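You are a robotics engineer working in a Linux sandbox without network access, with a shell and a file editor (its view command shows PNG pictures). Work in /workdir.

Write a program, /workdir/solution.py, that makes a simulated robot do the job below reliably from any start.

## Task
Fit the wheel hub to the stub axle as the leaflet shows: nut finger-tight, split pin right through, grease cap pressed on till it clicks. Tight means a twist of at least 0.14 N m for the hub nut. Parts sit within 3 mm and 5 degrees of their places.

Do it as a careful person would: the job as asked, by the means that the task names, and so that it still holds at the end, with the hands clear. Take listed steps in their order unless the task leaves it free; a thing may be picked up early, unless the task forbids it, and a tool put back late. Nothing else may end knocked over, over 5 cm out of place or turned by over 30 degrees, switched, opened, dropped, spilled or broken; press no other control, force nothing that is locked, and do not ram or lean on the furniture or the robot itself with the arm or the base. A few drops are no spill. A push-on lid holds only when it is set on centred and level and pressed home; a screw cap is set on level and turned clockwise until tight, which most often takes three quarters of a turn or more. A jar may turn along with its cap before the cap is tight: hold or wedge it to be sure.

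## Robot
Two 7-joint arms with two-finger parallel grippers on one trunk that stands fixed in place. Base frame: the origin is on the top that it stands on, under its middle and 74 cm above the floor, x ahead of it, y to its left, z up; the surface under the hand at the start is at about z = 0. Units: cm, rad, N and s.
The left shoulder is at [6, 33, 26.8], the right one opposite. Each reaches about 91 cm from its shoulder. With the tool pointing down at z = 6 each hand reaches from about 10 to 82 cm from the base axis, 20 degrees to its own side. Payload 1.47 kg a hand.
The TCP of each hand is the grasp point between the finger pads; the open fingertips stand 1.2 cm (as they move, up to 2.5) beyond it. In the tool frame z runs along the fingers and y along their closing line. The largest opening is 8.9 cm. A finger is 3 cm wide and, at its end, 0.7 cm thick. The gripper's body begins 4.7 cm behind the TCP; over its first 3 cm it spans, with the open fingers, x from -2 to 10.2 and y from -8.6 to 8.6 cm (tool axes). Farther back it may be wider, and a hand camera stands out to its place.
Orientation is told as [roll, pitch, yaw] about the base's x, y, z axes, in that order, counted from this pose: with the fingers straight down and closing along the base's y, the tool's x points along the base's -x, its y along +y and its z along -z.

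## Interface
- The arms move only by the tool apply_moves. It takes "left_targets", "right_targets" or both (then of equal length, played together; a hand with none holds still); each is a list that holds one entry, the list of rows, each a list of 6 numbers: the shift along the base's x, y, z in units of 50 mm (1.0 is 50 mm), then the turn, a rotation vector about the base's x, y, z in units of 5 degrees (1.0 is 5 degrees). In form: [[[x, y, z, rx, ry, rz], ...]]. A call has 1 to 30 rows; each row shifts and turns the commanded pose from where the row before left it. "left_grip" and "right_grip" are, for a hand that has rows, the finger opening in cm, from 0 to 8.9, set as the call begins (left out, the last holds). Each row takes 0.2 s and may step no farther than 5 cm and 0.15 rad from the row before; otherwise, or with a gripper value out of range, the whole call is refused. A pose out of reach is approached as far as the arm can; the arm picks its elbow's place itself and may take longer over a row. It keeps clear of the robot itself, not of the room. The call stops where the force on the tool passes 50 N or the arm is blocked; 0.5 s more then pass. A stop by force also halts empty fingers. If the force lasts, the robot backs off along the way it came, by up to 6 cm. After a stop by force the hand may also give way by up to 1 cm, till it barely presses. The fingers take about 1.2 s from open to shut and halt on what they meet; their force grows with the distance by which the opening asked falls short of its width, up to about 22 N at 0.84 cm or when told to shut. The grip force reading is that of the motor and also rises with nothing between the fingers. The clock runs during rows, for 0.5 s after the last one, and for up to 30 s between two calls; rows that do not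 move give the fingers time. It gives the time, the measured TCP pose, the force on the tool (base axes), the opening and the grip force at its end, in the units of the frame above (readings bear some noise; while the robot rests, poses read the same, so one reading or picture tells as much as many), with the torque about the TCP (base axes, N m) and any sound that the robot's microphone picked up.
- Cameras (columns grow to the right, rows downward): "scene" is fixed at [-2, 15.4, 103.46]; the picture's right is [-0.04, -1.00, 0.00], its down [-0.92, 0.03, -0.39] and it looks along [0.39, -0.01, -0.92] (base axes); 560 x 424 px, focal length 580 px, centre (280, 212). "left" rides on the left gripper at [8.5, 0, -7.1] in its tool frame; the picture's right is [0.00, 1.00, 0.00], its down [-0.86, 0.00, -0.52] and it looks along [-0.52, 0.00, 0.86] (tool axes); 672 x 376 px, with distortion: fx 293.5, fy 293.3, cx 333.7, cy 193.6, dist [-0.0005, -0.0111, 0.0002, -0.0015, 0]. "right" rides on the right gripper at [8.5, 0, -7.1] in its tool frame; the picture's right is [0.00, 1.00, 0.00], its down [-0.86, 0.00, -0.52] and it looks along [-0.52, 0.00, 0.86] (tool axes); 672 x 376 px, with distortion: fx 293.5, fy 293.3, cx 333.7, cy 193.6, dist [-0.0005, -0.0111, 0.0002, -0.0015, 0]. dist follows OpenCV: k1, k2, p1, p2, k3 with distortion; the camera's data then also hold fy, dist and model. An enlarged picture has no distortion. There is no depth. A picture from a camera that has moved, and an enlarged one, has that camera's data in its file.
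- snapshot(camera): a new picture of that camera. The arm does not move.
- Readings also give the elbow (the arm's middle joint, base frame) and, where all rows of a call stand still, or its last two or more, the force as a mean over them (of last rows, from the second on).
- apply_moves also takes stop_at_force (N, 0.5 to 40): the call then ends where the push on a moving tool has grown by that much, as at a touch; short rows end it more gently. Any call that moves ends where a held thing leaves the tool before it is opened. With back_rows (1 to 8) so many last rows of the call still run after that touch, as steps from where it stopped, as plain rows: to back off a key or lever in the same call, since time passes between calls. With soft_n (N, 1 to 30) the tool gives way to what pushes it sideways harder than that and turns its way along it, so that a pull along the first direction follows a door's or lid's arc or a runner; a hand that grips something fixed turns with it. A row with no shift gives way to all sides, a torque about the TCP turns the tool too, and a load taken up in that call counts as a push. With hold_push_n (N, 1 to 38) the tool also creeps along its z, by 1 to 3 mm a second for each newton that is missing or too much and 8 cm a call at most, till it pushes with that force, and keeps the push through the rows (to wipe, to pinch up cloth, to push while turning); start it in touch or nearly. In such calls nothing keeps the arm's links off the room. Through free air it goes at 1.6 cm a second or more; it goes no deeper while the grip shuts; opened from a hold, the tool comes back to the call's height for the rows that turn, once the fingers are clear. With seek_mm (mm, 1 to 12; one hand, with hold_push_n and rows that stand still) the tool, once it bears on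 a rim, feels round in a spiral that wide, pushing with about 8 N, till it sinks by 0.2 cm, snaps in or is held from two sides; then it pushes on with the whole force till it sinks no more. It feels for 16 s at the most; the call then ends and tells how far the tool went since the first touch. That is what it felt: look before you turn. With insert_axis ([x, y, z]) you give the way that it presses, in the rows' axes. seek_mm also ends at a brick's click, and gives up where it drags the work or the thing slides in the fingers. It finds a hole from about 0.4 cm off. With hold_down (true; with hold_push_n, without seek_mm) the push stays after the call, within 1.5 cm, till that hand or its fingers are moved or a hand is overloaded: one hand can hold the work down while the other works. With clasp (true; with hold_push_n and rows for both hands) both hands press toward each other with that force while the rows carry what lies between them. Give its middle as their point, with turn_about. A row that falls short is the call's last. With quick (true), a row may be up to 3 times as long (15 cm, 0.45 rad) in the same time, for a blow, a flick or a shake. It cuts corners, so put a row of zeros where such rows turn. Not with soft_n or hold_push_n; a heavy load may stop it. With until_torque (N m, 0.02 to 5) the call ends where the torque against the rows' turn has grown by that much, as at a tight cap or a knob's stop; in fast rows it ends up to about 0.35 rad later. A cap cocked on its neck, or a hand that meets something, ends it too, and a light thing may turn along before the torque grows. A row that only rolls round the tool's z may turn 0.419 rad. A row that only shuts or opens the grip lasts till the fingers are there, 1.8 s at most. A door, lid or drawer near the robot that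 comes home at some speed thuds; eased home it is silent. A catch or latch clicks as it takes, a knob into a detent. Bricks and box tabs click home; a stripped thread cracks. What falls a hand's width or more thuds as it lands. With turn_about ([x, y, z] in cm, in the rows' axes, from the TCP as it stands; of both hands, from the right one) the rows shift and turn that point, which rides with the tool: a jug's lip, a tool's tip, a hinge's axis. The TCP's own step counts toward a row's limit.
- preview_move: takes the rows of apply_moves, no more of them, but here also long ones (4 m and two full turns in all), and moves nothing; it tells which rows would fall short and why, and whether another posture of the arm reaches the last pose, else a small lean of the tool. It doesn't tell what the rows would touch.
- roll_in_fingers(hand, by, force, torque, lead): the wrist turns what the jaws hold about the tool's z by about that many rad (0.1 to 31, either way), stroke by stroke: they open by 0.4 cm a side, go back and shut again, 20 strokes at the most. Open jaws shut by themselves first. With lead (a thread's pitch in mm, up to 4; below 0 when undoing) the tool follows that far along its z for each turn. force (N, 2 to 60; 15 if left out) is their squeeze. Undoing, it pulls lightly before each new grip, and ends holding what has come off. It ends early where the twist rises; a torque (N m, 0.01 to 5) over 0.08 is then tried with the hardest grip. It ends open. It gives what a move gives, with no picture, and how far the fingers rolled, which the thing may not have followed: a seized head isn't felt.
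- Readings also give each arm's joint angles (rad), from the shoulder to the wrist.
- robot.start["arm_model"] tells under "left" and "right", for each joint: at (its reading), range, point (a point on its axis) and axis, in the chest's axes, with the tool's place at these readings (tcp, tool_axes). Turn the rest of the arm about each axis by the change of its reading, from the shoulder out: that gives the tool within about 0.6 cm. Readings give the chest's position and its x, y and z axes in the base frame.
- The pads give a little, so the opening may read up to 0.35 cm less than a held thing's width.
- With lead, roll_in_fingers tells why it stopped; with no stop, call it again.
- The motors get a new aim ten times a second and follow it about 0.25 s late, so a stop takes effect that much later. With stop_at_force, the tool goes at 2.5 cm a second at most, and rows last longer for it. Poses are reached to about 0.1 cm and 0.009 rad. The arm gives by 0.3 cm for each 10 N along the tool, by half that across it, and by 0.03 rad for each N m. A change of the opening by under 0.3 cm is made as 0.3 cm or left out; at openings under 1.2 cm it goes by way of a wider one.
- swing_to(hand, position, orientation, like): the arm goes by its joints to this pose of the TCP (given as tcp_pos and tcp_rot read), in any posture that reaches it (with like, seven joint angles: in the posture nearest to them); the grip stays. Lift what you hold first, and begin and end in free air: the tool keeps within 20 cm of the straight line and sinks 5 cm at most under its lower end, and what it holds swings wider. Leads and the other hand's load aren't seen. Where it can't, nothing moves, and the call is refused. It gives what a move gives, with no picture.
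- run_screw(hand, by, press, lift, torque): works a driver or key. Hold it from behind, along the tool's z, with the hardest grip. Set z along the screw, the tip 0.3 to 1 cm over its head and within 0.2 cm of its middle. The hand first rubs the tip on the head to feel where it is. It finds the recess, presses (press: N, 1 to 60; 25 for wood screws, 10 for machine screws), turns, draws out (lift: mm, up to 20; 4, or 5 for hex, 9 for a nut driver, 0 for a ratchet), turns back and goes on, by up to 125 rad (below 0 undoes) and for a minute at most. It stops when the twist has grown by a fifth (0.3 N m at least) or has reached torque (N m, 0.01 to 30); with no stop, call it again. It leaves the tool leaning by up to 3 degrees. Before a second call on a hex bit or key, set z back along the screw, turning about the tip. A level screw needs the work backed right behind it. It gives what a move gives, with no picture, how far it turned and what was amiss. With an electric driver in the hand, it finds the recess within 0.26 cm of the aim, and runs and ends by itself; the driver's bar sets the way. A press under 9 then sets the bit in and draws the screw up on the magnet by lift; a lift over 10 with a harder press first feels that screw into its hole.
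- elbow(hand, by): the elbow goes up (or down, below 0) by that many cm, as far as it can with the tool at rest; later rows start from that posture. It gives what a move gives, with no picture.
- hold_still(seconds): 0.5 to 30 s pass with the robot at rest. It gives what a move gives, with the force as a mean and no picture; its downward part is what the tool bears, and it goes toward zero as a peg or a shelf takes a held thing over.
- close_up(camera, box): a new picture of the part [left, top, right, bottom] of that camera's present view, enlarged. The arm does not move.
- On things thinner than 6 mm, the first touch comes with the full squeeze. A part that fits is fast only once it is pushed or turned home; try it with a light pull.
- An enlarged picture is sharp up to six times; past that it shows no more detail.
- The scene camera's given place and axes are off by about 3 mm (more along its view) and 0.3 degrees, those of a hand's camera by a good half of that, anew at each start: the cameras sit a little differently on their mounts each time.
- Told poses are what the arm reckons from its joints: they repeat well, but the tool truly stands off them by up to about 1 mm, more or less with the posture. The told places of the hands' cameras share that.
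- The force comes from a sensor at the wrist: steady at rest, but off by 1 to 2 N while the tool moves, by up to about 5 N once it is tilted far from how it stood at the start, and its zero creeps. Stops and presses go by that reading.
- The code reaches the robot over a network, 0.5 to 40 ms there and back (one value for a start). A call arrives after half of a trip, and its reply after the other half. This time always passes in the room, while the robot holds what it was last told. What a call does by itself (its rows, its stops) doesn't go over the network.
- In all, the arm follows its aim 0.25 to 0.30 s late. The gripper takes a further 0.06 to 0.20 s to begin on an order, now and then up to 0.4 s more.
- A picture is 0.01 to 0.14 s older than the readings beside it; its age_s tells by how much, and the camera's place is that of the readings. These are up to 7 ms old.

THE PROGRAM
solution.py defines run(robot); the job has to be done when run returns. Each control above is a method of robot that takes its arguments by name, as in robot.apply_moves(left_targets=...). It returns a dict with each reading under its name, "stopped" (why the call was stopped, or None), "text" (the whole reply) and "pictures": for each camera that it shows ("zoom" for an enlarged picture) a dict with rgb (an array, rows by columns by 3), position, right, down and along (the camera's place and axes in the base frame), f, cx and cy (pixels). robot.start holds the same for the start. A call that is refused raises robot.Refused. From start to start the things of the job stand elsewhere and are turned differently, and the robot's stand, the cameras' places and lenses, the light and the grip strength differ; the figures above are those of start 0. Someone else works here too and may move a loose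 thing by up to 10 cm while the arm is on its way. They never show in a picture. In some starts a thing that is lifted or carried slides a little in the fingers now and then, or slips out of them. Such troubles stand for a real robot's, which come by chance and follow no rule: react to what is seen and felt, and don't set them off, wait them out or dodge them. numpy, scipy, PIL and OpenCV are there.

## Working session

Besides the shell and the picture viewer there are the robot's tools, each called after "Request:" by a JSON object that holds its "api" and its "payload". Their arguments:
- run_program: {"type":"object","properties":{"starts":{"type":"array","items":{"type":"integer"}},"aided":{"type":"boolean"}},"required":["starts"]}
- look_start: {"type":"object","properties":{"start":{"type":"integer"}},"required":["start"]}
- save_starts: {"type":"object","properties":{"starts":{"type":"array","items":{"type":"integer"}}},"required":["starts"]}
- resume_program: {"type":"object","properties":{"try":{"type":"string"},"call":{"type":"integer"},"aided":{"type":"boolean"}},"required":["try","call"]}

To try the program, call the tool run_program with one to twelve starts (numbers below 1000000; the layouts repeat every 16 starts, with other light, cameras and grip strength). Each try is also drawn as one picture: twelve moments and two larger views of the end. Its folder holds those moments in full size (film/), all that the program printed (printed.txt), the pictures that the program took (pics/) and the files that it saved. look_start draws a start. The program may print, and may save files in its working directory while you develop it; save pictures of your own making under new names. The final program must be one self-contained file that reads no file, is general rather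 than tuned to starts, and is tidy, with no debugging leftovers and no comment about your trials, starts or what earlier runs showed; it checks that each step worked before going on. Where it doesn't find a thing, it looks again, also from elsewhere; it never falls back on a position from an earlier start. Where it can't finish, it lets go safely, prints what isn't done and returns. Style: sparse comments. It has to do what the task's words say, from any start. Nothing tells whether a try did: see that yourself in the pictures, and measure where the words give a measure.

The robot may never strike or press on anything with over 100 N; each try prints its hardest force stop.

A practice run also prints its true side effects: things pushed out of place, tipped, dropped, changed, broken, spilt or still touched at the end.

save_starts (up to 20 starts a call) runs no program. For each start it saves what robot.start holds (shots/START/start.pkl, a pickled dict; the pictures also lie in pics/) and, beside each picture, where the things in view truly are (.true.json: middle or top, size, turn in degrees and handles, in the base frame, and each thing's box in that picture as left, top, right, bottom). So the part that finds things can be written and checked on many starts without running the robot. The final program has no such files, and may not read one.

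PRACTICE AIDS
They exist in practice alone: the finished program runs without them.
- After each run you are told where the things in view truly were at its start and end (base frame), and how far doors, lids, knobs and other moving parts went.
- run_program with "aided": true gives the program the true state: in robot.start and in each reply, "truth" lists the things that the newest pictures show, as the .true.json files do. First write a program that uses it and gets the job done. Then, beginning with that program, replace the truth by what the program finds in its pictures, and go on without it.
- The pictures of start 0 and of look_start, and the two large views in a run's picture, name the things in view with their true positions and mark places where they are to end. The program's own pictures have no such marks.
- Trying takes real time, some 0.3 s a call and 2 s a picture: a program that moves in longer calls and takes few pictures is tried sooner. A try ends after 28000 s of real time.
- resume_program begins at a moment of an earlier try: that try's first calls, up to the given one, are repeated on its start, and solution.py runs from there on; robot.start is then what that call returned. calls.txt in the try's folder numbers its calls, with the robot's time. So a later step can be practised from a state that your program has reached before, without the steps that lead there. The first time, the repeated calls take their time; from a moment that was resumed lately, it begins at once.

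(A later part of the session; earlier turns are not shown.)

```bash
cd /workdir && cat src/a_geom.py src/e_room.py src/f_arm.py
```

```text
"""Fits a wheel hub to a stub axle. Units: cm, rad, N."""
from contextlib import suppress
from dataclasses import dataclass, replace
from functools import partial
from itertools import product

import cv2
import numpy as np
from scipy import ndimage
from scipy.optimize import least_squares
from scipy.spatial import ConvexHull
from scipy.spatial.transform import Rotation

PI = np.pi
UP = np.array([0.0, 0.0, 1.0])
TOOL_DOWN = np.diag([-1.0, 1.0, -1.0])


class Trouble(Exception):
    """A step did not work."""


class Dropped(Trouble):
    """A part has left the hand."""


class HeldUp(Trouble):
    """An arm did not get where it was sent."""


class Lost(Trouble):
    """A part is nowhere to be seen, or out of the hands' reach."""


# ---------------------------------------------------------------- geometry

def wrap(angle, period=2 * PI):
    return (angle + period / 2) % period - period / 2


def heading(angle):
    return np.array([np.cos(angle), np.sin(angle), 0.0])


def bearing(vector):
    return float(np.arctan2(vector[1], vector[0]))


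def flat(vector):
    return float(np.hypot(vector[0], vector[1]))


def unit(vector):
    return vector / (np.linalg.norm(vector) + 1e-9)


def angle_about(axis, start, end):
    return float(np.arctan2(axis @ np.cross(start, end), start @ end))


def at_height(point, z):
    return np.array([point[0], point[1], z], float)


def turned(vector):
    return Rotation.from_rotvec(vector).as_matrix()


def turn_between(start, end):
    return Rotation.from_matrix(end @ start.T).as_rotvec()


def tool_axes(yaw, lean=0.0):
    """Fingers down, the camera looking along yaw; a lean above 0 lowers the camera's side."""
    return turned(UP * yaw) @ turned([0.0, -lean, 0.0]) @ TOOL_DOWN


def yaw_and_lean(axes):
    yaw = bearing(axes[:, 1]) - PI / 2
    return yaw, float(np.arctan2(axes[:, 2] @ heading(yaw), -axes[2, 2]))


def tip_reach(opening):
    """How far the fingertips stand beyond the TCP."""
    return np.sqrt(5.5 ** 2 - (opening / 2 - 0.9) ** 2) - 2.98




# ---------------------------------------------------------------- what is in the way

@dataclass
class Solid:
    """A convex body: all that lies behind its planes."""
    normals: np.ndarray
    offsets: np.ndarray

    def distance(self, points):
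        return (points @ self.normals.T - self.offsets).max(-1)

    def entries(self, origins, rays, margin):
        """After how many of its lengths each ray comes within the margin of the body; infinite where it misses."""
        slopes = rays @ self.normals.T
        lengths = (self.offsets + margin - origins @ self.normals.T) / np.where(slopes == 0, 1e-9, slopes)
        entries = np.where(slopes < 0, lengths, 0).max(1)
        return np.where(entries < np.where(slopes < 0, np.inf, lengths).min(1), entries, np.inf)

    def hides(self, origin, points):
        return self.entries(origin, points - origin, 0) < 0.995


def upright(centre, reaches, top, bottom=-1.0, yaw=0.0):
    """An upright prism whose sides, evenly turned, lie that far from the centre."""
    sides = np.array([heading(yaw + 2 * PI * k / len(reaches)) for k in range(len(reaches))])
    return Solid(np.vstack([sides, UP, -UP]), np.r_[sides @ centre + reaches, top, -bottom])


def column(centre, radius, top, bottom=-1.0):
    return upright(centre, [radius] * 12, top, bottom)


def convex(points):
    planes = ConvexHull(points).equations
    return Solid(planes[:, :3], -planes[:, 3])


def solids_of(thing):
    foot, top = thing.foot, thing.foot[2] + thing.kind.height
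    if thing.kind is not HUB:
        return [column(thing.middle, thing.radius, top)]
    studs = [column(foot + STUD_CIRCLE * heading(thing.yaw + k * PI / 4), 0.75, top, foot[2] + 3) for k in (1, 3, 5, 7)]
    return [column(foot, 2.7, top), column(foot, HUB.radius, foot[2] + 3.15, min(foot[2] + 2.5, 4.3)), *studs]


def leaflet_solid(middle, facing):
    ahead, across = heading(facing), heading(facing + PI / 2)
    slope = np.arctan2(LEAFLET_HALF_DEPTH, LEAFLET_HEIGHT)
    faces = [side * ahead * np.cos(slope) + UP * np.sin(slope) for side in (1, -1)]
    normals = np.array(faces + [across, -across, UP, -UP])
    reaches = [LEAFLET_HALF_DEPTH * np.cos(slope)] * 2 + [LEAFLET_HALF_WIDTH] * 2 + [LEAFLET_HEIGHT, -1.0]
    return Solid(normals, normals @ middle + reaches + 1.2)


CAMERA_MAST = column(np.zeros(3), 2.5, 110)
MAST_FITTINGS = [column(np.zeros(3), 5.0, 6), upright(np.zeros(3), [7.3, 4.5, 11, 4.5], 13, 9)]


def block(xs, ys, zs):
    return np.stack(np.meshgrid(xs, ys, zs), -1).reshape(-1, 3)


HAND_BODY = np.vstack([block(np.linspace(-2.1, 2.1, 4), np.linspace(-5, 5, 9), [-4.6]),
                       block(np.linspace(-3.3, 3.3, 4), np.linspace(-5.2, 5.2, 7), [-8, -11.5, -15]),
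                       block([-5.8, 5.5], [-1.7, 0, 1.7], [-8, -12]),
                       block([7.3, 9.2, 11], np.linspace(-3, 3, 5), [-6.5, -9.8]),
                       block([-5, 0, 5], [-5, 0, 5], [-17, -21])])
FINGER_THICKNESS = [(0.0, 0.7), (0.8, 0.7), (1.3, 1.4), (2.6, 1.7), (4.0, 2.0)]


def hand_points(openings):
    """Points on the hand, in its own frame, with the fingers at each of the openings."""
    points = [HAND_BODY]
    for opening in openings:
        for above, thickness in FINGER_THICKNESS:
            across = opening / 2 + np.linspace(0, thickness, 3)
            points.append(block(np.linspace(-1.5, 1.5, 5), np.r_[across, -across], [tip_reach(opening) - above]))
        root, knuckle = (opening / 2 + 2, tip_reach(opening) - 4), (5.7 + 0.35 * opening, -3.3 - 0.37 * opening)
        points += [block([-0.8, 0.8], [-y, y], [z]) for y, z in np.linspace(root, knuckle, 5)[1:]]
    return np.vstack(points)


def clearance(points, solids):
    return min((solid.distance(points).min() for solid in solids), default=np.inf)


def unexplained(view, solids):
    """Patches on the bench that none of the solids accounts for, each as its middle and its size in cm."""
    odd = ~view.bare[::2, ::2]
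    rows, columns = np.nonzero(odd)
    rays = view.rays(2 * np.c_[columns, rows])
    odd[rows, columns] = np.isinf([solid.entries(view.place, rays, 0.4) for solid in solids]).all(0)
    labels, count = ndimage.label(ndimage.binary_dilation(odd), np.ones((3, 3)))
    patches = []
    for label in range(1, count + 1):
        patch = labels == label
        pixels = 2.0 * np.argwhere(patch & odd)[:, ::-1]
        if len(pixels) < 5 or not view.holds(pixels, 3).all():
            continue
        places = view.onto(pixels, 1.0)
        middle = (places.min(0) + places.max(0)) / 2
        size = np.linalg.norm(places - middle, axis=1).max()
        around = view.bare[::2, ::2][ndimage.binary_dilation(patch, iterations=2) & ~patch]
        if 0.5 < size < 16 and view.scale(middle) > 3.5 and around.mean() > 0.25:
            patches.append((middle, size))
    return patches

# ---------------------------------------------------------------- the arms

ROW_SHIFT, ROW_TURN = 5.0, np.radians(5)
SHOULDER_HEIGHT, WRIST_BACK, WRIST_OFFSET, WRIST_RANGE = 26.8, 24.7, 7.6, 2.9
UPPER_ARM, FOREARM = np.array([29.3, 5.25]), np.array([34.25, 7.75])
STRETCH, LINK_RADIUS, ELBOW_FOLDED = (10.5, 63.5), 5.5, 3.12
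WIDE_OPEN, MILD_LEAN = 8.9, 0.4


def steps_between(start, start_axes, end, end_axes, step):
    shift, turn = end - start, turn_between(start_axes, end_axes)
    count = int(max(1, np.ceil(np.linalg.norm(shift) / step), np.ceil(np.linalg.norm(turn) / 0.14)))
    return [np.r_[shift, turn] / count] * count


class Arm:
    """One arm with its camera. It keeps track of the commanded pose, which the rows build on."""

    def __init__(self, robot, side):
        self.robot, self.side = robot, side
        self.base = np.array([6.0, 33.0 if side == "left" else -33.0, 0.0])
        self.column = column(self.base, 6.8, SHOULDER_HEIGHT + 6)
        self.mirror = np.array([-1, 1, -1, 1, -1, 1, -1]) if side == "left" else np.ones(7)
        self.readings = robot.start
        self.aim, self.aim_axes = self.position, self.axes
        self.lens = robot.start["pictures"][side]
        place, axes = camera_pose(self.lens)
        self.mount = self.axes.T @ (place - self.position), self.axes.T @ axes
        self.mount_error = np.zeros(6)
        self.bench = bench_tint(self.lens["rgb"])
        self.home = self.base + 25 * heading(bearing(self.position - self.base)) + 60 * UP
        self.axle, self.clicks = None, 0

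    def reading(self, name):
        return np.array(self.readings[f"{self.side}_{name}"], float)

    @property
    def position(self):
        return self.reading("tcp_pos")

    @property
    def axes(self):
        return Rotation.from_euler("xyz", self.reading("tcp_rot")).as_matrix() @ TOOL_DOWN

    @property
    def opening(self):
        return float(self.reading("opening"))

    @property
    def stopped(self):
        return self.readings.get("stopped")

    def play(self, steps, grip=None, **options):
        """Plays steps (shift in cm, turn in rad); tells whether they ran through."""
        if grip is not None:
            options[f"{self.side}_grip"] = float(np.clip(grip, 0, WIDE_OPEN))
        for first in range(0, len(steps), 30):
            part = np.array(steps[first:first + 30], float)
            rows = (part / np.repeat([ROW_SHIFT, ROW_TURN], 3)).tolist()
            self.readings = self.robot.apply_moves(**{f"{self.side}_targets": [rows]}, **options)
            self.clicks += any(sound in self.readings["text"] for sound in ("snap", "click"))
            start, shift = self.aim, part[:, :3].sum(0)
            self.aim = start + shift
            for step in part:
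                self.aim_axes = turned(step[3:]) @ self.aim_axes
            if self.stopped or "hold_push_n" in options or not self.at(self.aim, self.aim_axes, 0.5):
                if "on the row's line" in (self.stopped or "") and shift.any():
                    self.aim = start + shift * ((self.position - start) @ shift) / (shift @ shift)
                if not self.at(self.aim, self.aim_axes, 0.25):
                    self.aim = self.position
                if not self.at(self.position, self.aim_axes, 0.25):
                    self.aim_axes = self.axes
                if "left the tool" in (self.stopped or ""):
                    raise Dropped("a part slipped out of the fingers")
                return False
        return True

    def at(self, position, axes, within):
        turn = np.linalg.norm(turn_between(self.axes, axes))
        return np.linalg.norm(self.position - position) < within and turn < within / 12

    def move(self, position=None, axes=None, grip=None, step=3.0, **options):
        """Goes in a straight line; tells whether it got there."""
        end = self.aim if position is None else position, self.aim_axes if axes is None else axes
        return self.play(steps_between(self.aim, self.aim_axes, *end, step), grip, **options)

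    def trim(self):
        """In free air: makes up for what the measured pose lacks of the aim; tells whether it is there."""
        position, axes = self.aim, self.aim_axes
        if self.at(position, axes, 0.07):
            return True
        self.aim, self.aim_axes = self.position, self.axes
        return self.move(position, axes)

    def shift(self, by, **options):
        return self.move(self.aim + by, **options)

    def roll(self, angle, step=0.4, rise=0.0, **options):
        count = int(max(1, np.ceil(abs(angle) / step)))
        return self.play([np.array([0, 0, rise, 0, 0, angle]) / count] * count, **options)

    def grip(self, opening):
        self.play([np.zeros(6)], opening)

    def polar(self, position, axes):
        """A pose as the wrist's azimuth, distance and height about the arm's base, its roll and the tool's lean."""
        wrist = position - WRIST_BACK * axes[:, 2] - self.base
        yaw, lean = yaw_and_lean(axes)
        return np.array([bearing(wrist), flat(wrist), wrist[2], wrap(bearing(wrist) - yaw - PI), lean])

    def from_polar(self, azimuth, distance, height, roll, lean):
        axes = tool_axes(azimuth - roll - PI, lean)
        return self.base + distance * heading(azimuth) + height * UP + WRIST_BACK * axes[:, 2], axes

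    def posture(self, position, axes):
        """Joint angles for the pose with the arm in one upright plane, points along the arm, and its stretch."""
        down = axes[:, 2]
        hand = position - WRIST_BACK * down - self.base
        a, b = np.linalg.norm(UPPER_ARM), np.linalg.norm(FOREARM)
        offset = unit(np.cross(down, np.cross(heading(bearing(hand)), down)))
        for _ in range(6):
            wrist = hand - WRIST_OFFSET * offset
            ahead, out, up = heading(bearing(wrist)), flat(wrist), wrist[2] - SHOULDER_HEIGHT
            stretch = np.hypot(out, up)
            d = np.clip(stretch, b - a + 0.1, a + b - 0.1)
            rake = np.arctan2(out, up) - np.arccos((a * a + d * d - b * b) / (2 * a * d))
            shoulder = rake - bearing(UPPER_ARM)
            elbow = np.arccos((a * a + b * b - d * d) / (2 * a * b)) - bearing(UPPER_ARM) - bearing(FOREARM)
            forearm = ahead * np.sin(elbow - shoulder) - UP * np.cos(elbow - shoulder)
            offset = unit(offset + 0.9 * unit(forearm - (forearm @ down) * down))
        roll = self.polar(position, axes)[3]
        joints = np.array([bearing(wrist), shoulder, 0, PI - elbow,
                           angle_about(forearm, np.cross(UP, ahead), np.cross(offset, down)),
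                           np.arctan2(forearm @ offset, forearm @ down), roll + wrap(angle_about(down, offset, axes[:, 0]) - roll)])
        corners = np.array([SHOULDER_HEIGHT * UP, (SHOULDER_HEIGHT + a * np.cos(rake)) * UP + a * np.sin(rake) * ahead, wrist, hand])
        links = self.base + np.linspace(corners[:-1], corners[1:], 8).reshape(-1, 3)
        return joints * self.mirror, links, stretch * (1 if hand @ ahead > 0 else -1)

    def can_take(self, position, axes):
        """Whether the pose is in reach, with the wrist off its stops and not stretched out straight."""
        joints, _, stretch = self.posture(position, axes)
        roll = max(abs(joints[6]), abs(self.polar(position, axes)[3]))
        return STRETCH[0] < stretch < STRETCH[1] and roll <= WRIST_RANGE and abs(joints[4]) < 1.4 and joints[5] > 0.15

    def strain(self, position, axes):
        """What speaks against the posture: a wrist stretched out straight, an elbow folded tight."""
        joints = self.posture(position, axes)[0]
        leans = flat(axes[:, 2]) > 0.05
        return 5 * max(0, 0.55 - joints[5]) * leans + 3 * max(0, joints[3] - 2.88) + 25 * max(0, joints[3] - ELBOW_FOLDED)

    def clearance(self, position, axes, points, solids):
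        """The least gap between the solids and the arm, or the points that ride with its tool."""
        joints, links, _ = self.posture(position, axes)
        gap = min(clearance(position + points @ axes.T, solids + [self.column]), clearance(links, solids) - LINK_RADIUS)
        if joints[3] > ELBOW_FOLDED:
            swung_out = np.array([self.base + turned(UP * turn) @ (links[1] - self.base) for turn in (-0.8, -0.4, 0.4, 0.8)])
            gap = min(gap, clearance(swung_out, solids) - LINK_RADIUS - 3)
        return gap

    def solids(self):
        """This arm as something that the other has to keep clear of."""
        return [column(self.base, 12.5, 60), column(self.position, 11.0, 110, self.position[2] - 3)]

    def arc(self, position, axes, height, radius):
        """Poses round the arm's base, at that height and within the radius, from over the present pose to over the given one."""
        (yaw, lean), (end_yaw, end_lean) = yaw_and_lean(self.aim_axes), yaw_and_lean(axes)
        stops = [self.polar(at_height(place, height), tool_axes(*angles)) for place, angles in (
            (self.aim, (yaw, lean)), (self.aim, (yaw, np.clip(lean, -MILD_LEAN, MILD_LEAN))),
            (position, (end_yaw, np.clip(end_lean, -MILD_LEAN, MILD_LEAN))), (position, (end_yaw, end_lean)))]
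        stops[2:2] = [np.minimum(stop, [np.inf, radius, np.inf, np.inf, np.inf]) for stop in stops[1:3]]
        way = [stops[0]]
        for start, end in zip(stops, stops[1:]):
            change = np.abs(end - start)
            turn = abs((end - start) @ [1, 0, 0, -1, 0]) + change[4]
            length = np.hypot(change[0] * max(start[1], end[1]), change[1])
            way += list(np.linspace(start, end, int(np.ceil(max(length / 3.5, turn / 0.13) - 1e-3)) + 1)[1:])
        way = np.array(way + [stops[-1]] * (len(way) == 1))
        ceiling = SHOULDER_HEIGHT + np.sqrt(np.maximum((STRETCH[1] - 1) ** 2 - (way[:, 1] - WRIST_OFFSET) ** 2, 0))
        ends = [self.polar(self.aim, self.aim_axes)[2], self.polar(position, axes)[2]]
        way[:, 2] = np.minimum(way[:, 2], np.maximum(ceiling, min(ends)))
        return [self.from_polar(*values) for values in way]

    def follow(self, poses, **options):
        poses = [(self.aim, self.aim_axes)] + poses
        return self.play([step for a, b in zip(poses, poses[1:]) for step in steps_between(*a, *b, 4.5)], **options)

    def swing(self, position, axes):
        """Goes there by the joints, ending with the arm in one upright plane; tells whether it got there."""
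        try:
            self.readings = self.robot.swing_to(
                hand=self.side, position=position.tolist(), like=self.posture(position, axes)[0].tolist(),
                orientation=Rotation.from_matrix(axes @ TOOL_DOWN).as_euler("xyz").tolist())
        except self.robot.Refused:
            return False
        there = self.at(position, axes, 0.4)
        self.aim, self.aim_axes = (position, axes) if there else (self.position, self.axes)
        return there and not self.stopped

    def straighten(self):
        """Brings the elbow back into the arm's plane and the wrist off its stop, where they have strayed."""
        pose = self.polar(self.aim, self.aim_axes)
        strays = np.abs(self.reading("joint angles") - self.posture(self.aim, self.aim_axes)[0])
        if abs(pose[4]) < MILD_LEAN + 0.05 and (strays[2] > 0.2 or strays[6] > 0.5):
            pose[3] = np.clip(pose[3], -WRIST_RANGE, WRIST_RANGE)
            self.swing(*self.from_polar(*pose))

    def outward_yaw(self, point):
        """The yaw that puts the camera on the far side of the point, with the wrist in the middle of its range."""
        return bearing(point - self.base) + PI

    def holding(self):
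        return self.opening > 0.12 and self.reading("finger_force") > 1.0

    def view(self, picture):
        pose = self.position + self.axes @ self.mount[0], self.axes @ self.mount[1]
        return View(picture, pose, self.mount_error, self.bench)

    def snapshot(self):
        return self.view(self.robot.snapshot(camera=self.side)["pictures"][self.side])

    def close_up(self, point, half):
        """An enlarged picture that shows at least half cm round the point."""
        whole = self.view(self.lens)
        halves = whole.size / 2 * np.clip(half * whole.scale(point) / (whole.size[1] / 2), 1 / 6, 1)
        middle = np.clip(whole.project(point), halves, whole.size - halves)
        box = np.round(np.r_[middle - halves, middle + halves]).astype(int).tolist()
        return self.view(self.robot.close_up(camera=self.side, box=box)["pictures"]["zoom"])
```

```bash
cd /workdir && cat src/g_bench.py src/d_stray.py
```

```text
# ---------------------------------------------------------------- getting about and finding things

class Bench:
    """What is known of the bench, and the ways of the arms over it."""

    def __init__(self, robot):
        self.arms = [Arm(robot, side) for side in ("left", "right")]
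        self.axle, self.hole = None, 0.0
        self.room, self.stack, self.rest = [CAMERA_MAST], [], []
        self.rest_pose, self.bare_spots = None, []
        self.loose, self.to_fit, self.fitted = {}, list(ORDER), []
        self.load = np.zeros((0, 3))

    def other(self, arm):
        return self.arms[arm is self.arms[0]]

    def loose_solids(self, without=None, under=np.inf):
        things = [thing for thing in self.loose.values() if thing is not without and thing.foot[2] < under]
        return [solid for thing in things for solid in solids_of(thing)]

    def obstacles(self, arm, without=None):
        rest = self.rest if without is None or without.foot[2] < RIB_TOP / 2 else []
        return self.room + self.stack + self.loose_solids(without) + rest + self.other(arm).solids()

    def travel(self, position, axes, grip=None):
        """Goes to a height where the way is clear, round to the pose, and down on it."""
        arm = self.arm
        solids = self.obstacles(arm)
        points = np.vstack([hand_points([arm.opening, grip or arm.opening]), self.load])
        for _ in range(2):
            gap, way = self.plan_way(position, axes, points, solids)
            if gap + 0.3 < min(0.6, *(arm.clearance(*pose, points, solids) for pose in (way[0], (position, axes)))):
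                break
            there = abs(way[0][0][2] - arm.aim[2]) < 0.1 or arm.move(at_height(arm.aim, way[0][0][2]))
            if there and arm.follow(way[1:], grip=grip):
                arm.straighten()
                if arm.at(position, axes, 0.07) or arm.move(position, axes) and arm.trim():
                    return
            self.get_free()
        raise HeldUp(f"the {arm.side} arm was held up on its way")

    def plan_way(self, position, axes, points, solids):
        arm = self.arm
        level, best = max(arm.aim[2], position[2]), (-np.inf, None)
        heights = np.r_[np.arange(level, max(level + 1, 42), 3.0), np.arange(level - 3, 14, -3.0)]
        for radius, height in product((np.inf, 45, 28), heights):
            way = arm.arc(position, axes, height, radius)
            gap = min(arm.clearance(*pose, points, solids) for pose in way[int(height >= level):])
            if gap > best[0] + 0.2:
                best = gap, way
            if gap > 1.5:
                break
        return best

    def get_free(self):
        """After a hold-up: rises, draws away from the other arm, sets the tool more upright and the arm in its plane."""
        arm = self.arm
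        yaw, lean = yaw_and_lean(arm.aim_axes)
        arm.move(at_height(arm.aim, max(arm.aim[2], min(arm.aim[2] + 6, 24))), tool_axes(yaw, np.clip(lean, -0.2, 0.2)))
        away = at_height(arm.aim - self.other(arm).base, 0)
        if flat(away) < 25:
            arm.shift(10 * unit(away) + max(0, 22 - arm.aim[2]) * UP, stop_at_force=10)
        pose = arm.polar(arm.aim, tool_axes(*np.clip(yaw_and_lean(arm.aim_axes), [-9, -0.2], [9, 0.2])))
        pose[3] = np.clip(pose[3], -WRIST_RANGE + 0.2, WRIST_RANGE - 0.2)
        arm.swing(*arm.from_polar(*pose))

    def park(self):
        self.travel(self.arm.home, tool_axes(self.arm.outward_yaw(self.arm.home)))

    def use(self, arm):
        """Hands the work over to that arm."""
        if arm is not self.arm:
            self.park()
            self.arm = arm
        if arm.axle is None:
            arm.straighten()
            self.calibrate()

    def find_fixtures(self):
        """Draws both arms back, then finds the axle, the leaflet and the wall."""
        for arm in self.arms:
            arm.move(arm.home)
        views = []
        for yaw, lean in ((0, 0), (0, -0.3), (0.6, -0.1), (-0.6, -0.1)):
            for arm in self.arms:
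                if views[1:] and not arm.move(arm.home, tool_axes(yaw, lean)):
                    arm.swing(arm.home, tool_axes(yaw, lean))
                views.append(arm.snapshot())
            if self.find_axle(views[-2:]) and self.find_leaflet(views):
                break
        else:
            raise Trouble("the stub axle and its leaflet were not found")
        spots = lattice(np.array([42.0, 0, 0]), (32, 72), 4.0)
        around = spots[:, None] + circles([(4, 0, 0)], count=8).points
        self.bare_spots = spots[np.any([view.lookup(view.bare, around).mean(1) > 0.7 for view in views], axis=0)]
        before = self.axle + 10 * heading(self.hole + PI / 2)
        self.arm = min(self.arms, key=lambda arm: flat(before - arm.base))
        self.use(self.arm)

    def find_axle(self, views):
        for guess in plate_candidates(views):
            if self.axle is None:
                _, arm = max(zip(views, self.arms), key=lambda pair: pair[0].prospect(guess))
                foot, hole, quality = fit_axle(arm.close_up(guess + 5 * UP, 11), guess)
                if quality > 0.5:
                    self.axle, self.hole = foot, hole
        return self.axle is not None

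    def find_leaflet(self, views):
        """Also settles the way of the pin: from the right, as one faces the leaflet."""
        middle, facing, quality = fit_leaflet(views, self.axle)
        if quality < 0.12:
            return False
        self.hole = facing - PI / 2 + wrap(self.hole - facing + PI / 2, PI)
        out = heading(self.hole + PI / 2)
        back_edge = min(np.percentile(view.onto(np.argwhere(view.bare)[:, ::-1], 0) @ out, 0.5) for view in views[:2])
        wall = np.clip(back_edge, middle @ out - 20, middle @ out - LEAFLET_HALF_DEPTH)
        self.room += [leaflet_solid(middle, facing), Solid(out[None], np.array([wall + 1]))]
        return True

    def calibrate(self):
        """Looks at the axle from several sides to learn where it is for this arm and how the camera sits."""
        arm, views = self.arm, []
        for roll, height in ((0.0, 23), (1.9, 17.5), (0.8, 22), (0.0, 17.5), (-1.9, 17.5), (-0.8, 22)):
            self.travel(self.axle + height * UP, tool_axes(arm.outward_yaw(self.axle) - roll), WIDE_OPEN)
            views.append(arm.close_up(self.axle + 8 * UP, 5.5))
        covered_by = [(radius, thing.foot[2] + z, side) for thing in self.fitted if thing.kind is not PIN
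                      for radius, z, side in thing.kind.rims][-4:]
        axle = adjust(views, self.axle, self.hole, covered_by)[1]
        axle[2] = self.touch(axle + AXLE_TOP * UP) - AXLE_TOP
        arm.mount_error, arm.axle, turn = adjust(views, axle, self.hole, covered_by)
        self.axle, self.hole = at_height(arm.axle, 0), self.hole + turn
        self.stack[:4] = [upright(self.axle, [6.0] * 4, 1.2, yaw=self.hole),
                          upright(self.axle, [4.6, 5.0] * 2, 4.3, yaw=self.hole),
                          column(self.axle, 1.4, 9.0), column(self.axle, 0.9, AXLE_TOP)]
        arm.shift(3 * UP, grip=WIDE_OPEN)

    def touch(self, point):
        """The height at which the shut fingertips meet something at about that point."""
        arm = self.arm
        yaw = yaw_and_lean(arm.aim_axes)[0]
        arm.move(at_height(point, max(arm.aim[2], point[2] + 5)), tool_axes(yaw))
        arm.grip(0)
        arm.move(point + (tip_reach(0) + 0.7) * UP)
        if arm.shift(-1.4 * UP, step=0.1, stop_at_force=2.5):
            raise Trouble("nothing was felt under the fingertips")
        return arm.position[2] - tip_reach(0)

    def viewpoints(self, near):
        """Places to look from: over where a thing was, over the axle, then along the bench with either arm."""
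        along, out = heading(self.hole), heading(self.hole + PI / 2)
        first = self.arm
        if near is not None:
            for roll in (0.0, 2.0, -2.0):
                yaw = first.outward_yaw(near) - roll
                yield first, at_height(near - 5 * heading(yaw), 27), tool_axes(yaw)
        for arm in (first, self.other(first)):
            for place in (0 * UP, 22 * along + 8 * out, -22 * along + 8 * out, 42 * along + 10 * out, -42 * along + 10 * out):
                for roll in (-2.36, -0.79, 0.79, 2.36):
                    yield arm, self.axle + place + 33 * UP, tool_axes(arm.outward_yaw(self.axle + place) - roll)

    def tour(self, near):
        """Takes a hand to one viewpoint after another."""
        points = hand_points([WIDE_OPEN])
        for arm, position, axes in self.viewpoints(near):
            if arm.can_take(position, axes) and arm.clearance(position, axes, points, self.obstacles(arm)) > 1:
                try:
                    self.use(arm)
                    self.travel(position, axes, WIDE_OPEN)
                except Trouble:
                    continue
                yield

    def find_parts(self):
        for _ in self.tour(None):
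            self.look_round()
            if len(self.loose) == len(ORDER):
                break

    def odd_patches(self, also_known):
        known = self.room[:-1] + MAST_FITTINGS + self.stack + self.loose_solids() + also_known
        return unexplained(self.arm.snapshot(), known + [arm.column for arm in self.arms])

    def look_round(self):
        """Takes a close look at everything in view that is not known yet."""
        for middle, size in self.odd_patches(self.rest if WASHER in self.loose and PIN in self.loose else []):
            view = self.arm.close_up(middle, size + 2.5)
            self.note_rest(view)
            things = [recognise(view, kind, middle, size + 1.5) for kind in self.to_fit]
            taken = []
            for thing in sorted(things, key=lambda thing: -thing.quality):
                taken_up = any(flat(thing.middle - other.middle) < max(thing.radius, other.radius) for other in taken)
                if thing.quality > 0.42 and not taken_up:
                    taken.append(thing)
                    self.note(thing)

    def note(self, thing):
        for other in list(self.loose.values()):
            if other.kind is not thing.kind and flat(thing.middle - other.middle) < max(thing.radius, other.radius):
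                if other.quality > thing.quality:
                    return
                del self.loose[other.kind]
        if thing.kind not in self.loose or thing.quality > self.loose[thing.kind].quality - 0.15:
            self.loose[thing.kind] = thing

    def note_rest(self, view):
        blue = ndimage.binary_opening(view.blue, iterations=2)
        if blue.sum() > 500:
            places = view.onto(np.argwhere(blue)[::5, ::-1], 0.6)
            middle, sides, degrees = cv2.minAreaRect(places[:, :2].astype(np.float32))
            if 9 < max(sides) < 12:
                middle, yaw = at_height(middle, 0), np.radians(degrees) + PI / 2 * (sides[1] > sides[0])
                self.rest, self.rest_pose = [upright(middle, [4.9, 2.3] * 2, RIB_TOP, yaw=yaw)], (middle, heading(yaw))
# ---------------------------------------------------------------- parts that lie any way up

def contour(kind, towards, count=None):
    """The edges that show from that direction, both in the part's own frame."""
    if kind is PIN:
        side = 0.15 * unit(np.cross([1, 0, 0], towards))
        legs = [[(0.55, 0, 0.15) + way * side, (3.5, 0, 0.15) + way * side] for way in (1, -1)]
        return circles(PIN.rims, count=count) + segments(legs, 0.25 if count else 0.08)
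    if kind is NUT:
        face, edges = kind.height * (towards[2] > 0), []
        for a, b in polygon([1.37 * heading(k * PI / 3) for k in range(6)]):
            shows = (a + b) @ towards > 0
            edges += polygon([a, b, b + UP, a + UP]) if shows else [(a + face * UP, b + face * UP)]
        return circles([(0.825, face, 0)], count=count) + segments(edges, 0.35 if count else 0.1)
    facing, rise = bearing(towards), towards[2] / (flat(towards) + 1e-9)
    upper = [(radius, z) for radius, z, side in kind.rims if side == 0]
    lower = kind.underside or [(radius, kind.height - z) for radius, z in upper]
    corners = np.array([(0, 0), *kind.profile, (0, kind.height)])
    steps = np.diff(corners, axis=0)
    shows_from = steps[:, 0] * rise / np.maximum(steps[:, 1], 1e-6)
    outline = Outline(np.zeros((0, 3)), np.zeros((0, 3)))
    if abs(rise) > 0.2:
        outline += circles([(radius, z, 0) for radius, z in (upper if rise > 0 else lower)], count=count)
    for (radius, z), below, above, limits in zip(corners[1:], steps, steps[1:], zip(shows_from, shows_from[1:])):
        rim = circles([(radius, z, 0)], facing, count)
        if below[0] * above[1] > below[1] * above[0]:
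            outline += rim.pick(rim.points @ heading(facing) > radius * min(limits))
        if above[1] > 0.4 and abs(limits[1]) < 0.9:
            sides = [heading(facing + way * np.arccos(limits[1])) for way in (1, -1)]
            outline += segments([[radius * out + z * UP, (radius + above[0]) * out + (z + above[1]) * UP] for out in sides],
                                0.35 if count else 0.1)
    return outline


def attitudes(kind):
    """A fair sample of the ways in which the part can lie."""
    if kind is PIN:
        return [turned(UP * yaw) @ turned([0, pitch, 0]) @ turned([roll, 0, 0])
                for yaw, (pitch, roll) in product(np.arange(0, 2 * PI, 0.08), ((0, 0), (0.25, 0), (-0.25, 0), (0.11, PI / 2)))]
    tilts = np.linspace(0, PI, 15)[:None if kind.underside else 8]
    return [turned(tilt * heading(way)) @ turned(UP * (way + spin))
            for tilt, spin in product(tilts, np.arange(4 if kind is NUT else 1) * PI / 12)
            for way in np.linspace(0, 2 * PI, 1 + int(27 * np.sin(tilt)), endpoint=False)]


def fit_stray(views, kind, place, span, grounds, fixed, loose):
    """The part in whatever pose fits the views best, within span of the place and a little above one of the grounds."""
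    first, centre, hull = views[0], kind.centre, kind.hull
    solids, tinted = [solid for solid in fixed + loose if solid.distance(at_height(place, 5)[None])[0] < span + 8], {}
    for view in views:
        colours = np.dstack([view.tint, view.light])
        mask = (np.clip(colours, *kind.colour) == colours).all(-1) & ~view.bare
        tinted[view] = ndimage.maximum_filter(mask, int(0.5 * view.scale(place)) + 1).astype(np.float32)

    def seen(view, foot, axes, count=None):
        return contour(kind, (view.place - foot - axes @ centre) @ axes, count)

    def colour(view, outline, feet, axes):
        return view.lookup(tinted[view], feet[:, None] + outline.points[::5] @ axes.T).mean(1) ** 0.5

    def score(view, feet, axes, width):
        outline = seen(view, feet.mean(0), axes, 20)
        crosswise = Outline(outline.points, np.cross(outline.tangents, (view.place - feet.mean(0)) @ axes))
        edges = search(view, outline, feet, width, axes) - 0.6 * search(view, crosswise, feet, width, axes)
        return edges * colour(view, outline, feet, axes)

    def free(feet, axes):
        clear = feet[:, 2] + (hull @ axes[2]).min() > -0.4
        for solid in solids:
            clear &= solid.distance(feet + axes @ centre) > -0.35
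        return feet[clear]

    guesses = []
    for axes, ground in product(attitudes(kind), grounds):
        feet = lattice(at_height(place - axes @ centre, ground - (hull @ axes[2]).min()), span, 0.2)
        feet = free(feet[colour(first, seen(first, feet.mean(0), axes, 20), feet, axes) > 0.6], axes)
        if len(feet):
            scores = score(first, feet, axes, 0.12)
            guesses.append((scores.max(), feet[scores.argmax()], axes))
    starts = []
    for _, foot, axes in sorted(guesses, key=lambda guess: -guess[0])[:150]:
        ray = unit(first.place - foot)
        feet = free(np.vstack([lattice(foot + 0.15 * step * ray, 0.12, 0.12) for step in range(-16, 17)]), axes)
        scores = sum(score(view, feet, axes, 0.1) for view in views)
        starts.append((scores.max(), feet[scores.argmax()], axes))
    things = [Thing(kind, place)]
    for _, foot, axes in sorted(starts, key=lambda start: -start[0])[:12]:
        for reaches in ((0.2, 0.12), (0.08, 0.05, 0.03)):
            sights = [(view, seen(view, foot, axes)) for view in views]
            pose = partial(displaced, foot, axes, centre)
            foot, axes = pose(fit(sights, pose, [0.3, 0.3, 0.3, 0.15, 0.15, 0.15], reaches))
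        quality = np.mean([sharpness(view, outline, foot, axes) * colour(view, outline, foot[None], axes)[0]
                           for view, outline in sights])
        if clearance(foot + hull @ axes.T, fixed) > -0.75:
            things.append(Thing.posed(kind, foot, axes, quality))
    return max(things, key=lambda thing: thing.quality)


def displaced(foot, axes, about, by):
    moved = turned(by[3:]) @ axes
    return foot + by[:3] + (axes - moved) @ about, moved
```

```bash
cd /workdir && cat src/h_job.py
```

```text
# ---------------------------------------------------------------- taking and holding

FINGER_HALF_WIDTH, PALM, HOVER, LOOK_HEIGHT = 1.5, 4.4, 7.0, 19.0


@dataclass
class Grasp:
    """A way to take a part; turn counts from the part's yaw where that matters, shift goes towards the camera."""
    kind: Kind
    arm: Arm
    turn: float
    lean: float = 0.0
    shift: float = 0.0
    by_wall = False

    @property
    def width(self):
        return self.kind.squeeze or self.kind.width

    @property
    def opening(self):
        return self.kind.width + (1.2 if self.kind.radius < 2.6 or self.kind is HUB else 1.5)

    @property
    def on_ground(self):
        return self.kind.tips[0] == 0 and not self.by_wall

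    def yaw(self, thing):
        return self.turn + (thing.yaw if self.kind.marks else 0)

    def slant(self):
        """How much higher than their lowest corner the fingertips cross the part."""
        return (FINGER_HALF_WIDTH + self.shift * np.sign(self.lean)) * abs(np.sin(self.lean))

    def pose(self, thing):
        axes = tool_axes(self.yaw(thing), self.lean)
        crossing = thing.foot + (self.kind.tips[0] + self.slant()) * UP
        return crossing + axes @ [self.shift, 0, -tip_reach(self.width)], axes

    def resembles(self, other):
        return self.arm is other.arm and self.lean == other.lean and abs(wrap(self.turn - other.turn)) < 0.6


class WallGrasp(Grasp):
    """For a bearing with its small end up, whose cone slips out of a grip across it: one finger's corner goes into the bore.

    Here shift, 1 or -1, tells on which side the wall is taken."""
    by_wall, width, opening = True, 0.78, 1.9

    def pose(self, thing):
        out, way = self.shift * heading(self.turn + PI / 2), np.sign(self.lean)
        axes = turned(0.14 * np.cross(out, UP)) @ tool_axes(self.turn, self.lean)
        bore = 1.345 if self.kind is LARGE else 0.9
        corner = thing.centre + bore * out - 0.26 * way * heading(self.turn) + (self.kind.height / 2 - 0.62) * UP
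        return corner - axes @ [way * FINGER_HALF_WIDTH, -self.shift * self.width / 2, tip_reach(self.width)], axes


def grasps(arm, kind):
    """The ways to take such a part, each with what speaks against it."""
    if kind is PIN:
        ways = [(turn, lean * way, 1.25 * way) for turn, way in ((0, 1), (PI, -1)) for lean in (0, -0.15, -0.3)]
    else:
        turns = np.arange(0, 2 * PI, PI / 2 if kind is HUB else PI / 36)
        shifts = (0,) if kind is HUB else (0, 0.4, 0.8, -0.4, -0.8)
        ways = product(turns, (0, 0.1, 0.2, 0.3, 0.4, -0.12), shifts)
    for way in ways:
        grasp = Grasp(kind, arm, *way)
        if kind.tips[0] + grasp.slant() <= kind.tips[1]:
            askew = abs(wrap(grasp.turn, PI / 3)) if kind is NUT else 0.1 * grasp.turn if kind is PIN else 0
            yield 8 * abs(grasp.lean) + (kind is not PIN) * abs(grasp.shift) + 6 * askew + 6 * (kind is LARGE), grasp
    if kind is LARGE:
        for way in product(np.arange(0, 2 * PI, PI / 18), (-0.65, 0.65), (1, -1)):
            yield 2.0 * (way[1] > 0), WallGrasp(kind, arm, *way)


@dataclass
class Hold:
    """How a part sits in the hand: its foot and its axes in the tool's frame."""
    grasp: Grasp
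    offset: np.ndarray
    axes: np.ndarray

    @property
    def kind(self):
        return self.grasp.kind

    def foot(self, arm):
        return arm.position + arm.axes @ self.offset

    def tool_pose(self, foot, yaw):
        """Where the tool has to be for the part to stand upright there."""
        axes = turned(UP * yaw) @ self.axes.T
        return foot - axes @ self.offset, axes

    def points(self):
        return self.offset + self.kind.hull @ self.axes.T


def refine(view, kind, foot, axes, frame, spread, shape=np.eye(3), hidden_by=None):
    """Fits the part's pose; spread bounds its shifts and tilts along the frame's axes and its turn about its own."""
    outline = kind.outline(view, foot, axes)
    outline = Outline(outline.points @ shape, outline.tangents @ shape)
    if hidden_by:
        outline = outline.pick(~hidden_by.hides(view.place, foot + outline.points @ axes.T))

    def pose(v):
        return foot + frame @ v[:3], turned(frame[:, :2] @ v[3:5]) @ axes @ turned(UP * v[5])

    fitted = pose(fit([(view, outline)], pose, np.maximum(spread, 1e-4)))
    return sharpness(view, outline, *fitted), *fitted


def best(fits):
    return max(fits, key=lambda entry: entry[0])


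def measure_hold(arm, view, hold):
    """The hold as the picture shows it now, or None where the part does not show between the fingers."""
    kind, foot, axes = hold.kind, hold.foot(arm), arm.axes @ hold.axes
    ahead, across, down = arm.axes.T
    squash = arm.opening / kind.width if kind.squeeze else 1
    shape = hold.axes.T @ np.diag([1, squash, 1]) @ hold.axes
    rims = kind.outline(view, foot, axes) if kind is PIN else circles(kind.rims, bearing((view.place - foot) @ axes))
    rims = Outline(rims.points @ shape, rims.tangents @ shape)

    def attempt(along, sink, pitch, tilt):
        pitched, found = turned(across * pitch) @ axes, foot
        for span, step in ((along, 0.1), (0.1, 0.03)):
            feet = lattice(found, (span, min(span, sink)), step, ahead, down)
            tops = (feet + kind.height * pitched[:, 2] - arm.position) @ arm.axes
            on_pads = (abs(tops[:, 0]) < FINGER_HALF_WIDTH + 0.3 + 0.3 * kind.height) & (tops[:, 2] < tip_reach(arm.opening) + 0.1)
            found = feet[np.where(on_pads, search(view, rims, feet, 0.6 * step, pitched), -1).argmax()]
        if kind.marks:
            turns = np.linspace(-0.2, 0.2, 21) if kind in (PIN, HUB) else np.arange(-0.5, 0.5, 0.03) * kind.period
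            pitched = max((pitched @ turned(UP * turn) for turn in turns),
                          key=lambda turn: search(view, kind.marks, [found], 0.04, turn)[0])
        spread = [along, 0.06, max(sink, 0.02), 0, tilt, 0.1 * bool(kind.marks)]
        return refine(view, kind, found, pitched, arm.axes, spread, shape)

    if hold.grasp.by_wall:
        feet = [place_rims(view, kind.rims, foot - sag * UP, 0.6) for sag in (0, 0.2)]
        quality, foot, axes = best(refine(view, kind, foot, axes, np.eye(3), [0.2, 0.2, 0.08, 0.04, 0.04, 0]) for foot in feet)
    else:
        as_taken = attempt(1.2 if kind is PIN else 0.2, 0, 0, 0.005)
        slid = best(attempt(1.2, 1.0, pitch, 0.1) for pitch in (0, 0.15, -0.15, 0.35, -0.35))
        quality, foot, axes = slid if slid[0] > as_taken[0] + 0.12 else as_taken
    return Hold(hold.grasp, arm.axes.T @ (foot - arm.position), arm.axes.T @ axes) if quality > 0.3 else None


class Handling(Bench):
    """Taking parts up, carrying them and putting them down."""

    def __init__(self, robot):
        super().__init__(robot)
        self.way_back, self.last_seen = None, None

    def plan_grasp(self, thing, tried):
        """The best way to take the thing with either arm, if there is room for one."""
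        kind, ways = thing.kind, []
        for arm in self.arms:
            outward = arm.outward_yaw(thing.foot)
            for cost, grasp in grasps(arm, kind):
                roll = abs(wrap(outward - grasp.yaw(thing)))
                cost += 0.15 * roll + sum(3 * grasp.resembles(other) + 0.7 * (other.arm is arm) for other in tried)
                ways.append((cost + (0 if arm is self.arm else 4 if arm.axle is not None else 5), grasp))
        solids = {arm: self.obstacles(arm, thing) for arm in self.arms}
        if self.arm.position[2] < 50:
            solids[self.other(self.arm)][-1] = column(self.arm.home, 11.0, 110, 57)
        least, chosen = np.inf, None
        for cost, grasp in sorted(ways, key=lambda way: way[0]):
            if cost >= least:
                break
            arm, (position, axes) = grasp.arm, grasp.pose(thing)
            hover = position - HOVER * axes[:, 2]
            if not (arm.can_take(position, axes) and arm.can_take(hover, axes)):
                continue
            cost += arm.strain(position, axes)
            points, crowding = hand_points([grasp.opening, grasp.width]), 0
            cost += np.clip(-3 * clearance(position + points @ axes.T, MAST_FITTINGS), 0, 6)
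            for place in (position, (position + hover) / 2, hover, hover + 4 * UP, hover + 8 * UP):
                gap = arm.clearance(place, axes, points, solids[arm])
                crowding = max(crowding, np.interp(gap, [-0.6, 0, 0.3, 0.8, 2], [30, 8, 3, 0.8, 0], left=np.inf))
                if cost + crowding >= least:
                    break
            else:
                least, chosen = cost + crowding, grasp
        return chosen

    def approach(self, kind, tried):
        """Brings the open hand over the part and looks at it closely; gives the part and the grasp."""
        for _ in range(4):
            thing = self.loose[kind]
            grasp = self.plan_grasp(thing, tried)
            if grasp is None:
                break
            tried.append(grasp)
            self.use(grasp.arm)
            position, axes = grasp.pose(thing)
            self.travel(position - HOVER * axes[:, 2], axes, grasp.opening)
            view = self.arm.close_up(thing.middle + kind.height * 0.6 * UP, max(thing.radius, 2) + 1.3)
            seen = recognise(view, kind, thing.foot, 1.4, 0.02 if kind is PIN else 0.15)
            if seen.quality < 0.35:
                break
            if kind.marks:
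                seen.yaw = thing.yaw + wrap(seen.yaw - thing.yaw, kind.period)
            self.loose[kind] = seen
            if flat(seen.foot - thing.foot) < 0.6 and abs(seen.yaw - thing.yaw) < 0.2:
                return seen, grasp
            tried.pop()
        self.last_seen = self.loose.pop(kind).middle
        raise Trouble(f"the {kind.name} cannot be taken where it was seen")

    def pick(self, kind, tried):
        """Takes the part off the bench; low parts are taken with the fingertips felt down to the ground."""
        thing, grasp = self.approach(kind, tried)
        arm = self.arm
        position, axes = grasp.pose(thing)
        down, draw_in = axes[:, 2], tip_reach(grasp.width) - tip_reach(grasp.opening)
        if not arm.move(position - (HOVER - 1) * down, axes):
            raise Trouble(f"the hand could not get at the {kind.name}")
        feel = (draw_in + 0.45) * grasp.on_ground
        through = (arm.move(position - 0.8 * down, step=0.5, stop_at_force=5) and arm.trim()
                   and arm.move(position + feel * down, step=0.12, stop_at_force=2.5))
        short = (position - arm.position) @ down + draw_in * grasp.on_ground
        self.last_seen = None
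        del self.loose[kind]
        if not through and (not arm.stopped or short > (0.35 if feel else 0.2)):
            arm.shift(-HOVER * down)
            raise Trouble(f"the hand could not get at the {kind.name}")
        if not through:
            arm.shift(-max(draw_in + 0.04, 0) * down * (kind is not PIN))
            thing.foot[2] += short * abs(down[2]) * grasp.on_ground
        elif feel:
            arm.move(position)
        hold = self.take_hold(thing, grasp)
        self.way_back = arm.aim, arm.aim_axes, grasp.opening
        if kind.squeeze:
            with suppress(Dropped):  # squashed rubber settles in the fingers as it comes off the bench
                arm.shift(-0.4 * down)
        if not (arm.holding() and arm.shift(-HOVER * down, step=1.5)):
            raise Trouble(f"the {kind.name} could not be lifted")
        return hold

    def take_hold(self, thing, grasp):
        arm, kind = self.arm, thing.kind
        arm.grip(kind.squeeze)
        if not arm.holding() or not -min(0.8, grasp.width / 2) < arm.opening - grasp.width < 0.5:
            arm.grip(grasp.opening)
            arm.shift(-HOVER * arm.aim_axes[:, 2])
            raise Trouble(f"the fingers missed the {kind.name}")
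        offset = arm.axes.T @ (thing.foot - arm.position) * [1, grasp.by_wall, 1]
        axes = turned(thing.tilt) @ turned(UP * (thing.yaw if kind.marks else grasp.yaw(thing)))
        hold = Hold(grasp, offset, arm.axes.T @ axes)
        self.load = hold.points()
        return hold

    def put_back(self):
        """Sets down what the hand holds, where it came from if that can be reached, and lets go."""
        arm = self.arm
        with suppress(Dropped):
            arm.play([np.zeros(6)] * 6)
            if arm.holding():
                opening = arm.opening + 1.2
                if self.way_back:
                    position, axes, opening = self.way_back
                    try:
                        self.travel(position - HOVER * axes[:, 2], axes)
                    except HeldUp:
                        position = at_height(arm.aim, 2.5)
                    arm.move(position, step=0.3, stop_at_force=3)
                arm.grip(opening)
                arm.shift(-HOVER * arm.aim_axes[:, 2])
        self.way_back, self.load = None, np.zeros((0, 3))

    def check_hold(self, hold):
        arm, kind = self.arm, hold.kind
        if arm.holding():
            centre = hold.foot(arm) + arm.axes @ hold.axes @ [EYE_TO_MIDDLE * (kind is PIN), 0, kind.height * 0.6]
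            hold = measure_hold(arm, arm.close_up(centre, max(kind.radius, 2.0) + 0.8), hold)
            if hold:
                return hold
        raise Trouble(f"the {kind.name} is not in the hand as it should be")

    def line_up(self, hold, foot, yaw):
        """Measures the part in the hand and sets it upright there, until no more than a small move is left."""
        for _ in range(3):
            hold = self.check_hold(hold)
            position, axes = hold.tool_pose(foot, yaw)
            close = self.arm.at(position, axes, 0.4)
            self.arm.move(position, axes, step=0.5)
            if close:
                break
        self.arm.trim()
        return hold

    def awkwardness(self, position, axes):
        """What speaks against that pose of the hand near the axle."""
        arm = self.arm
        gap = arm.clearance(at_height(position, 11), axes, hand_points([6.0]), self.room)
        roll = abs(arm.posture(position, axes)[0][6])
        return 0.3 * roll + arm.strain(position, axes) + max(0, 2 - gap) + 50 * (not arm.can_take(position, axes))

    def bring(self, hold, place, yaws):
        """Brings the part to place(yaw) at the best of the yaws and measures it there; gives the hold and the yaw."""
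        yaw = min(yaws, key=lambda yaw: yaws[yaw] + self.awkwardness(*hold.tool_pose(place(yaw), yaw)))
        self.travel(*hold.tool_pose(place(yaw), yaw))
        return self.line_up(hold, place(yaw), yaw), yaw

    def let_go(self, hold):
        self.arm.grip(min(hold.grasp.opening, hold.kind.width + 0.9))
        self.way_back, self.load = None, np.zeros((0, 3))
        self.arm.move(at_height(self.arm.aim, LOOK_HEIGHT), step=1.5)
```

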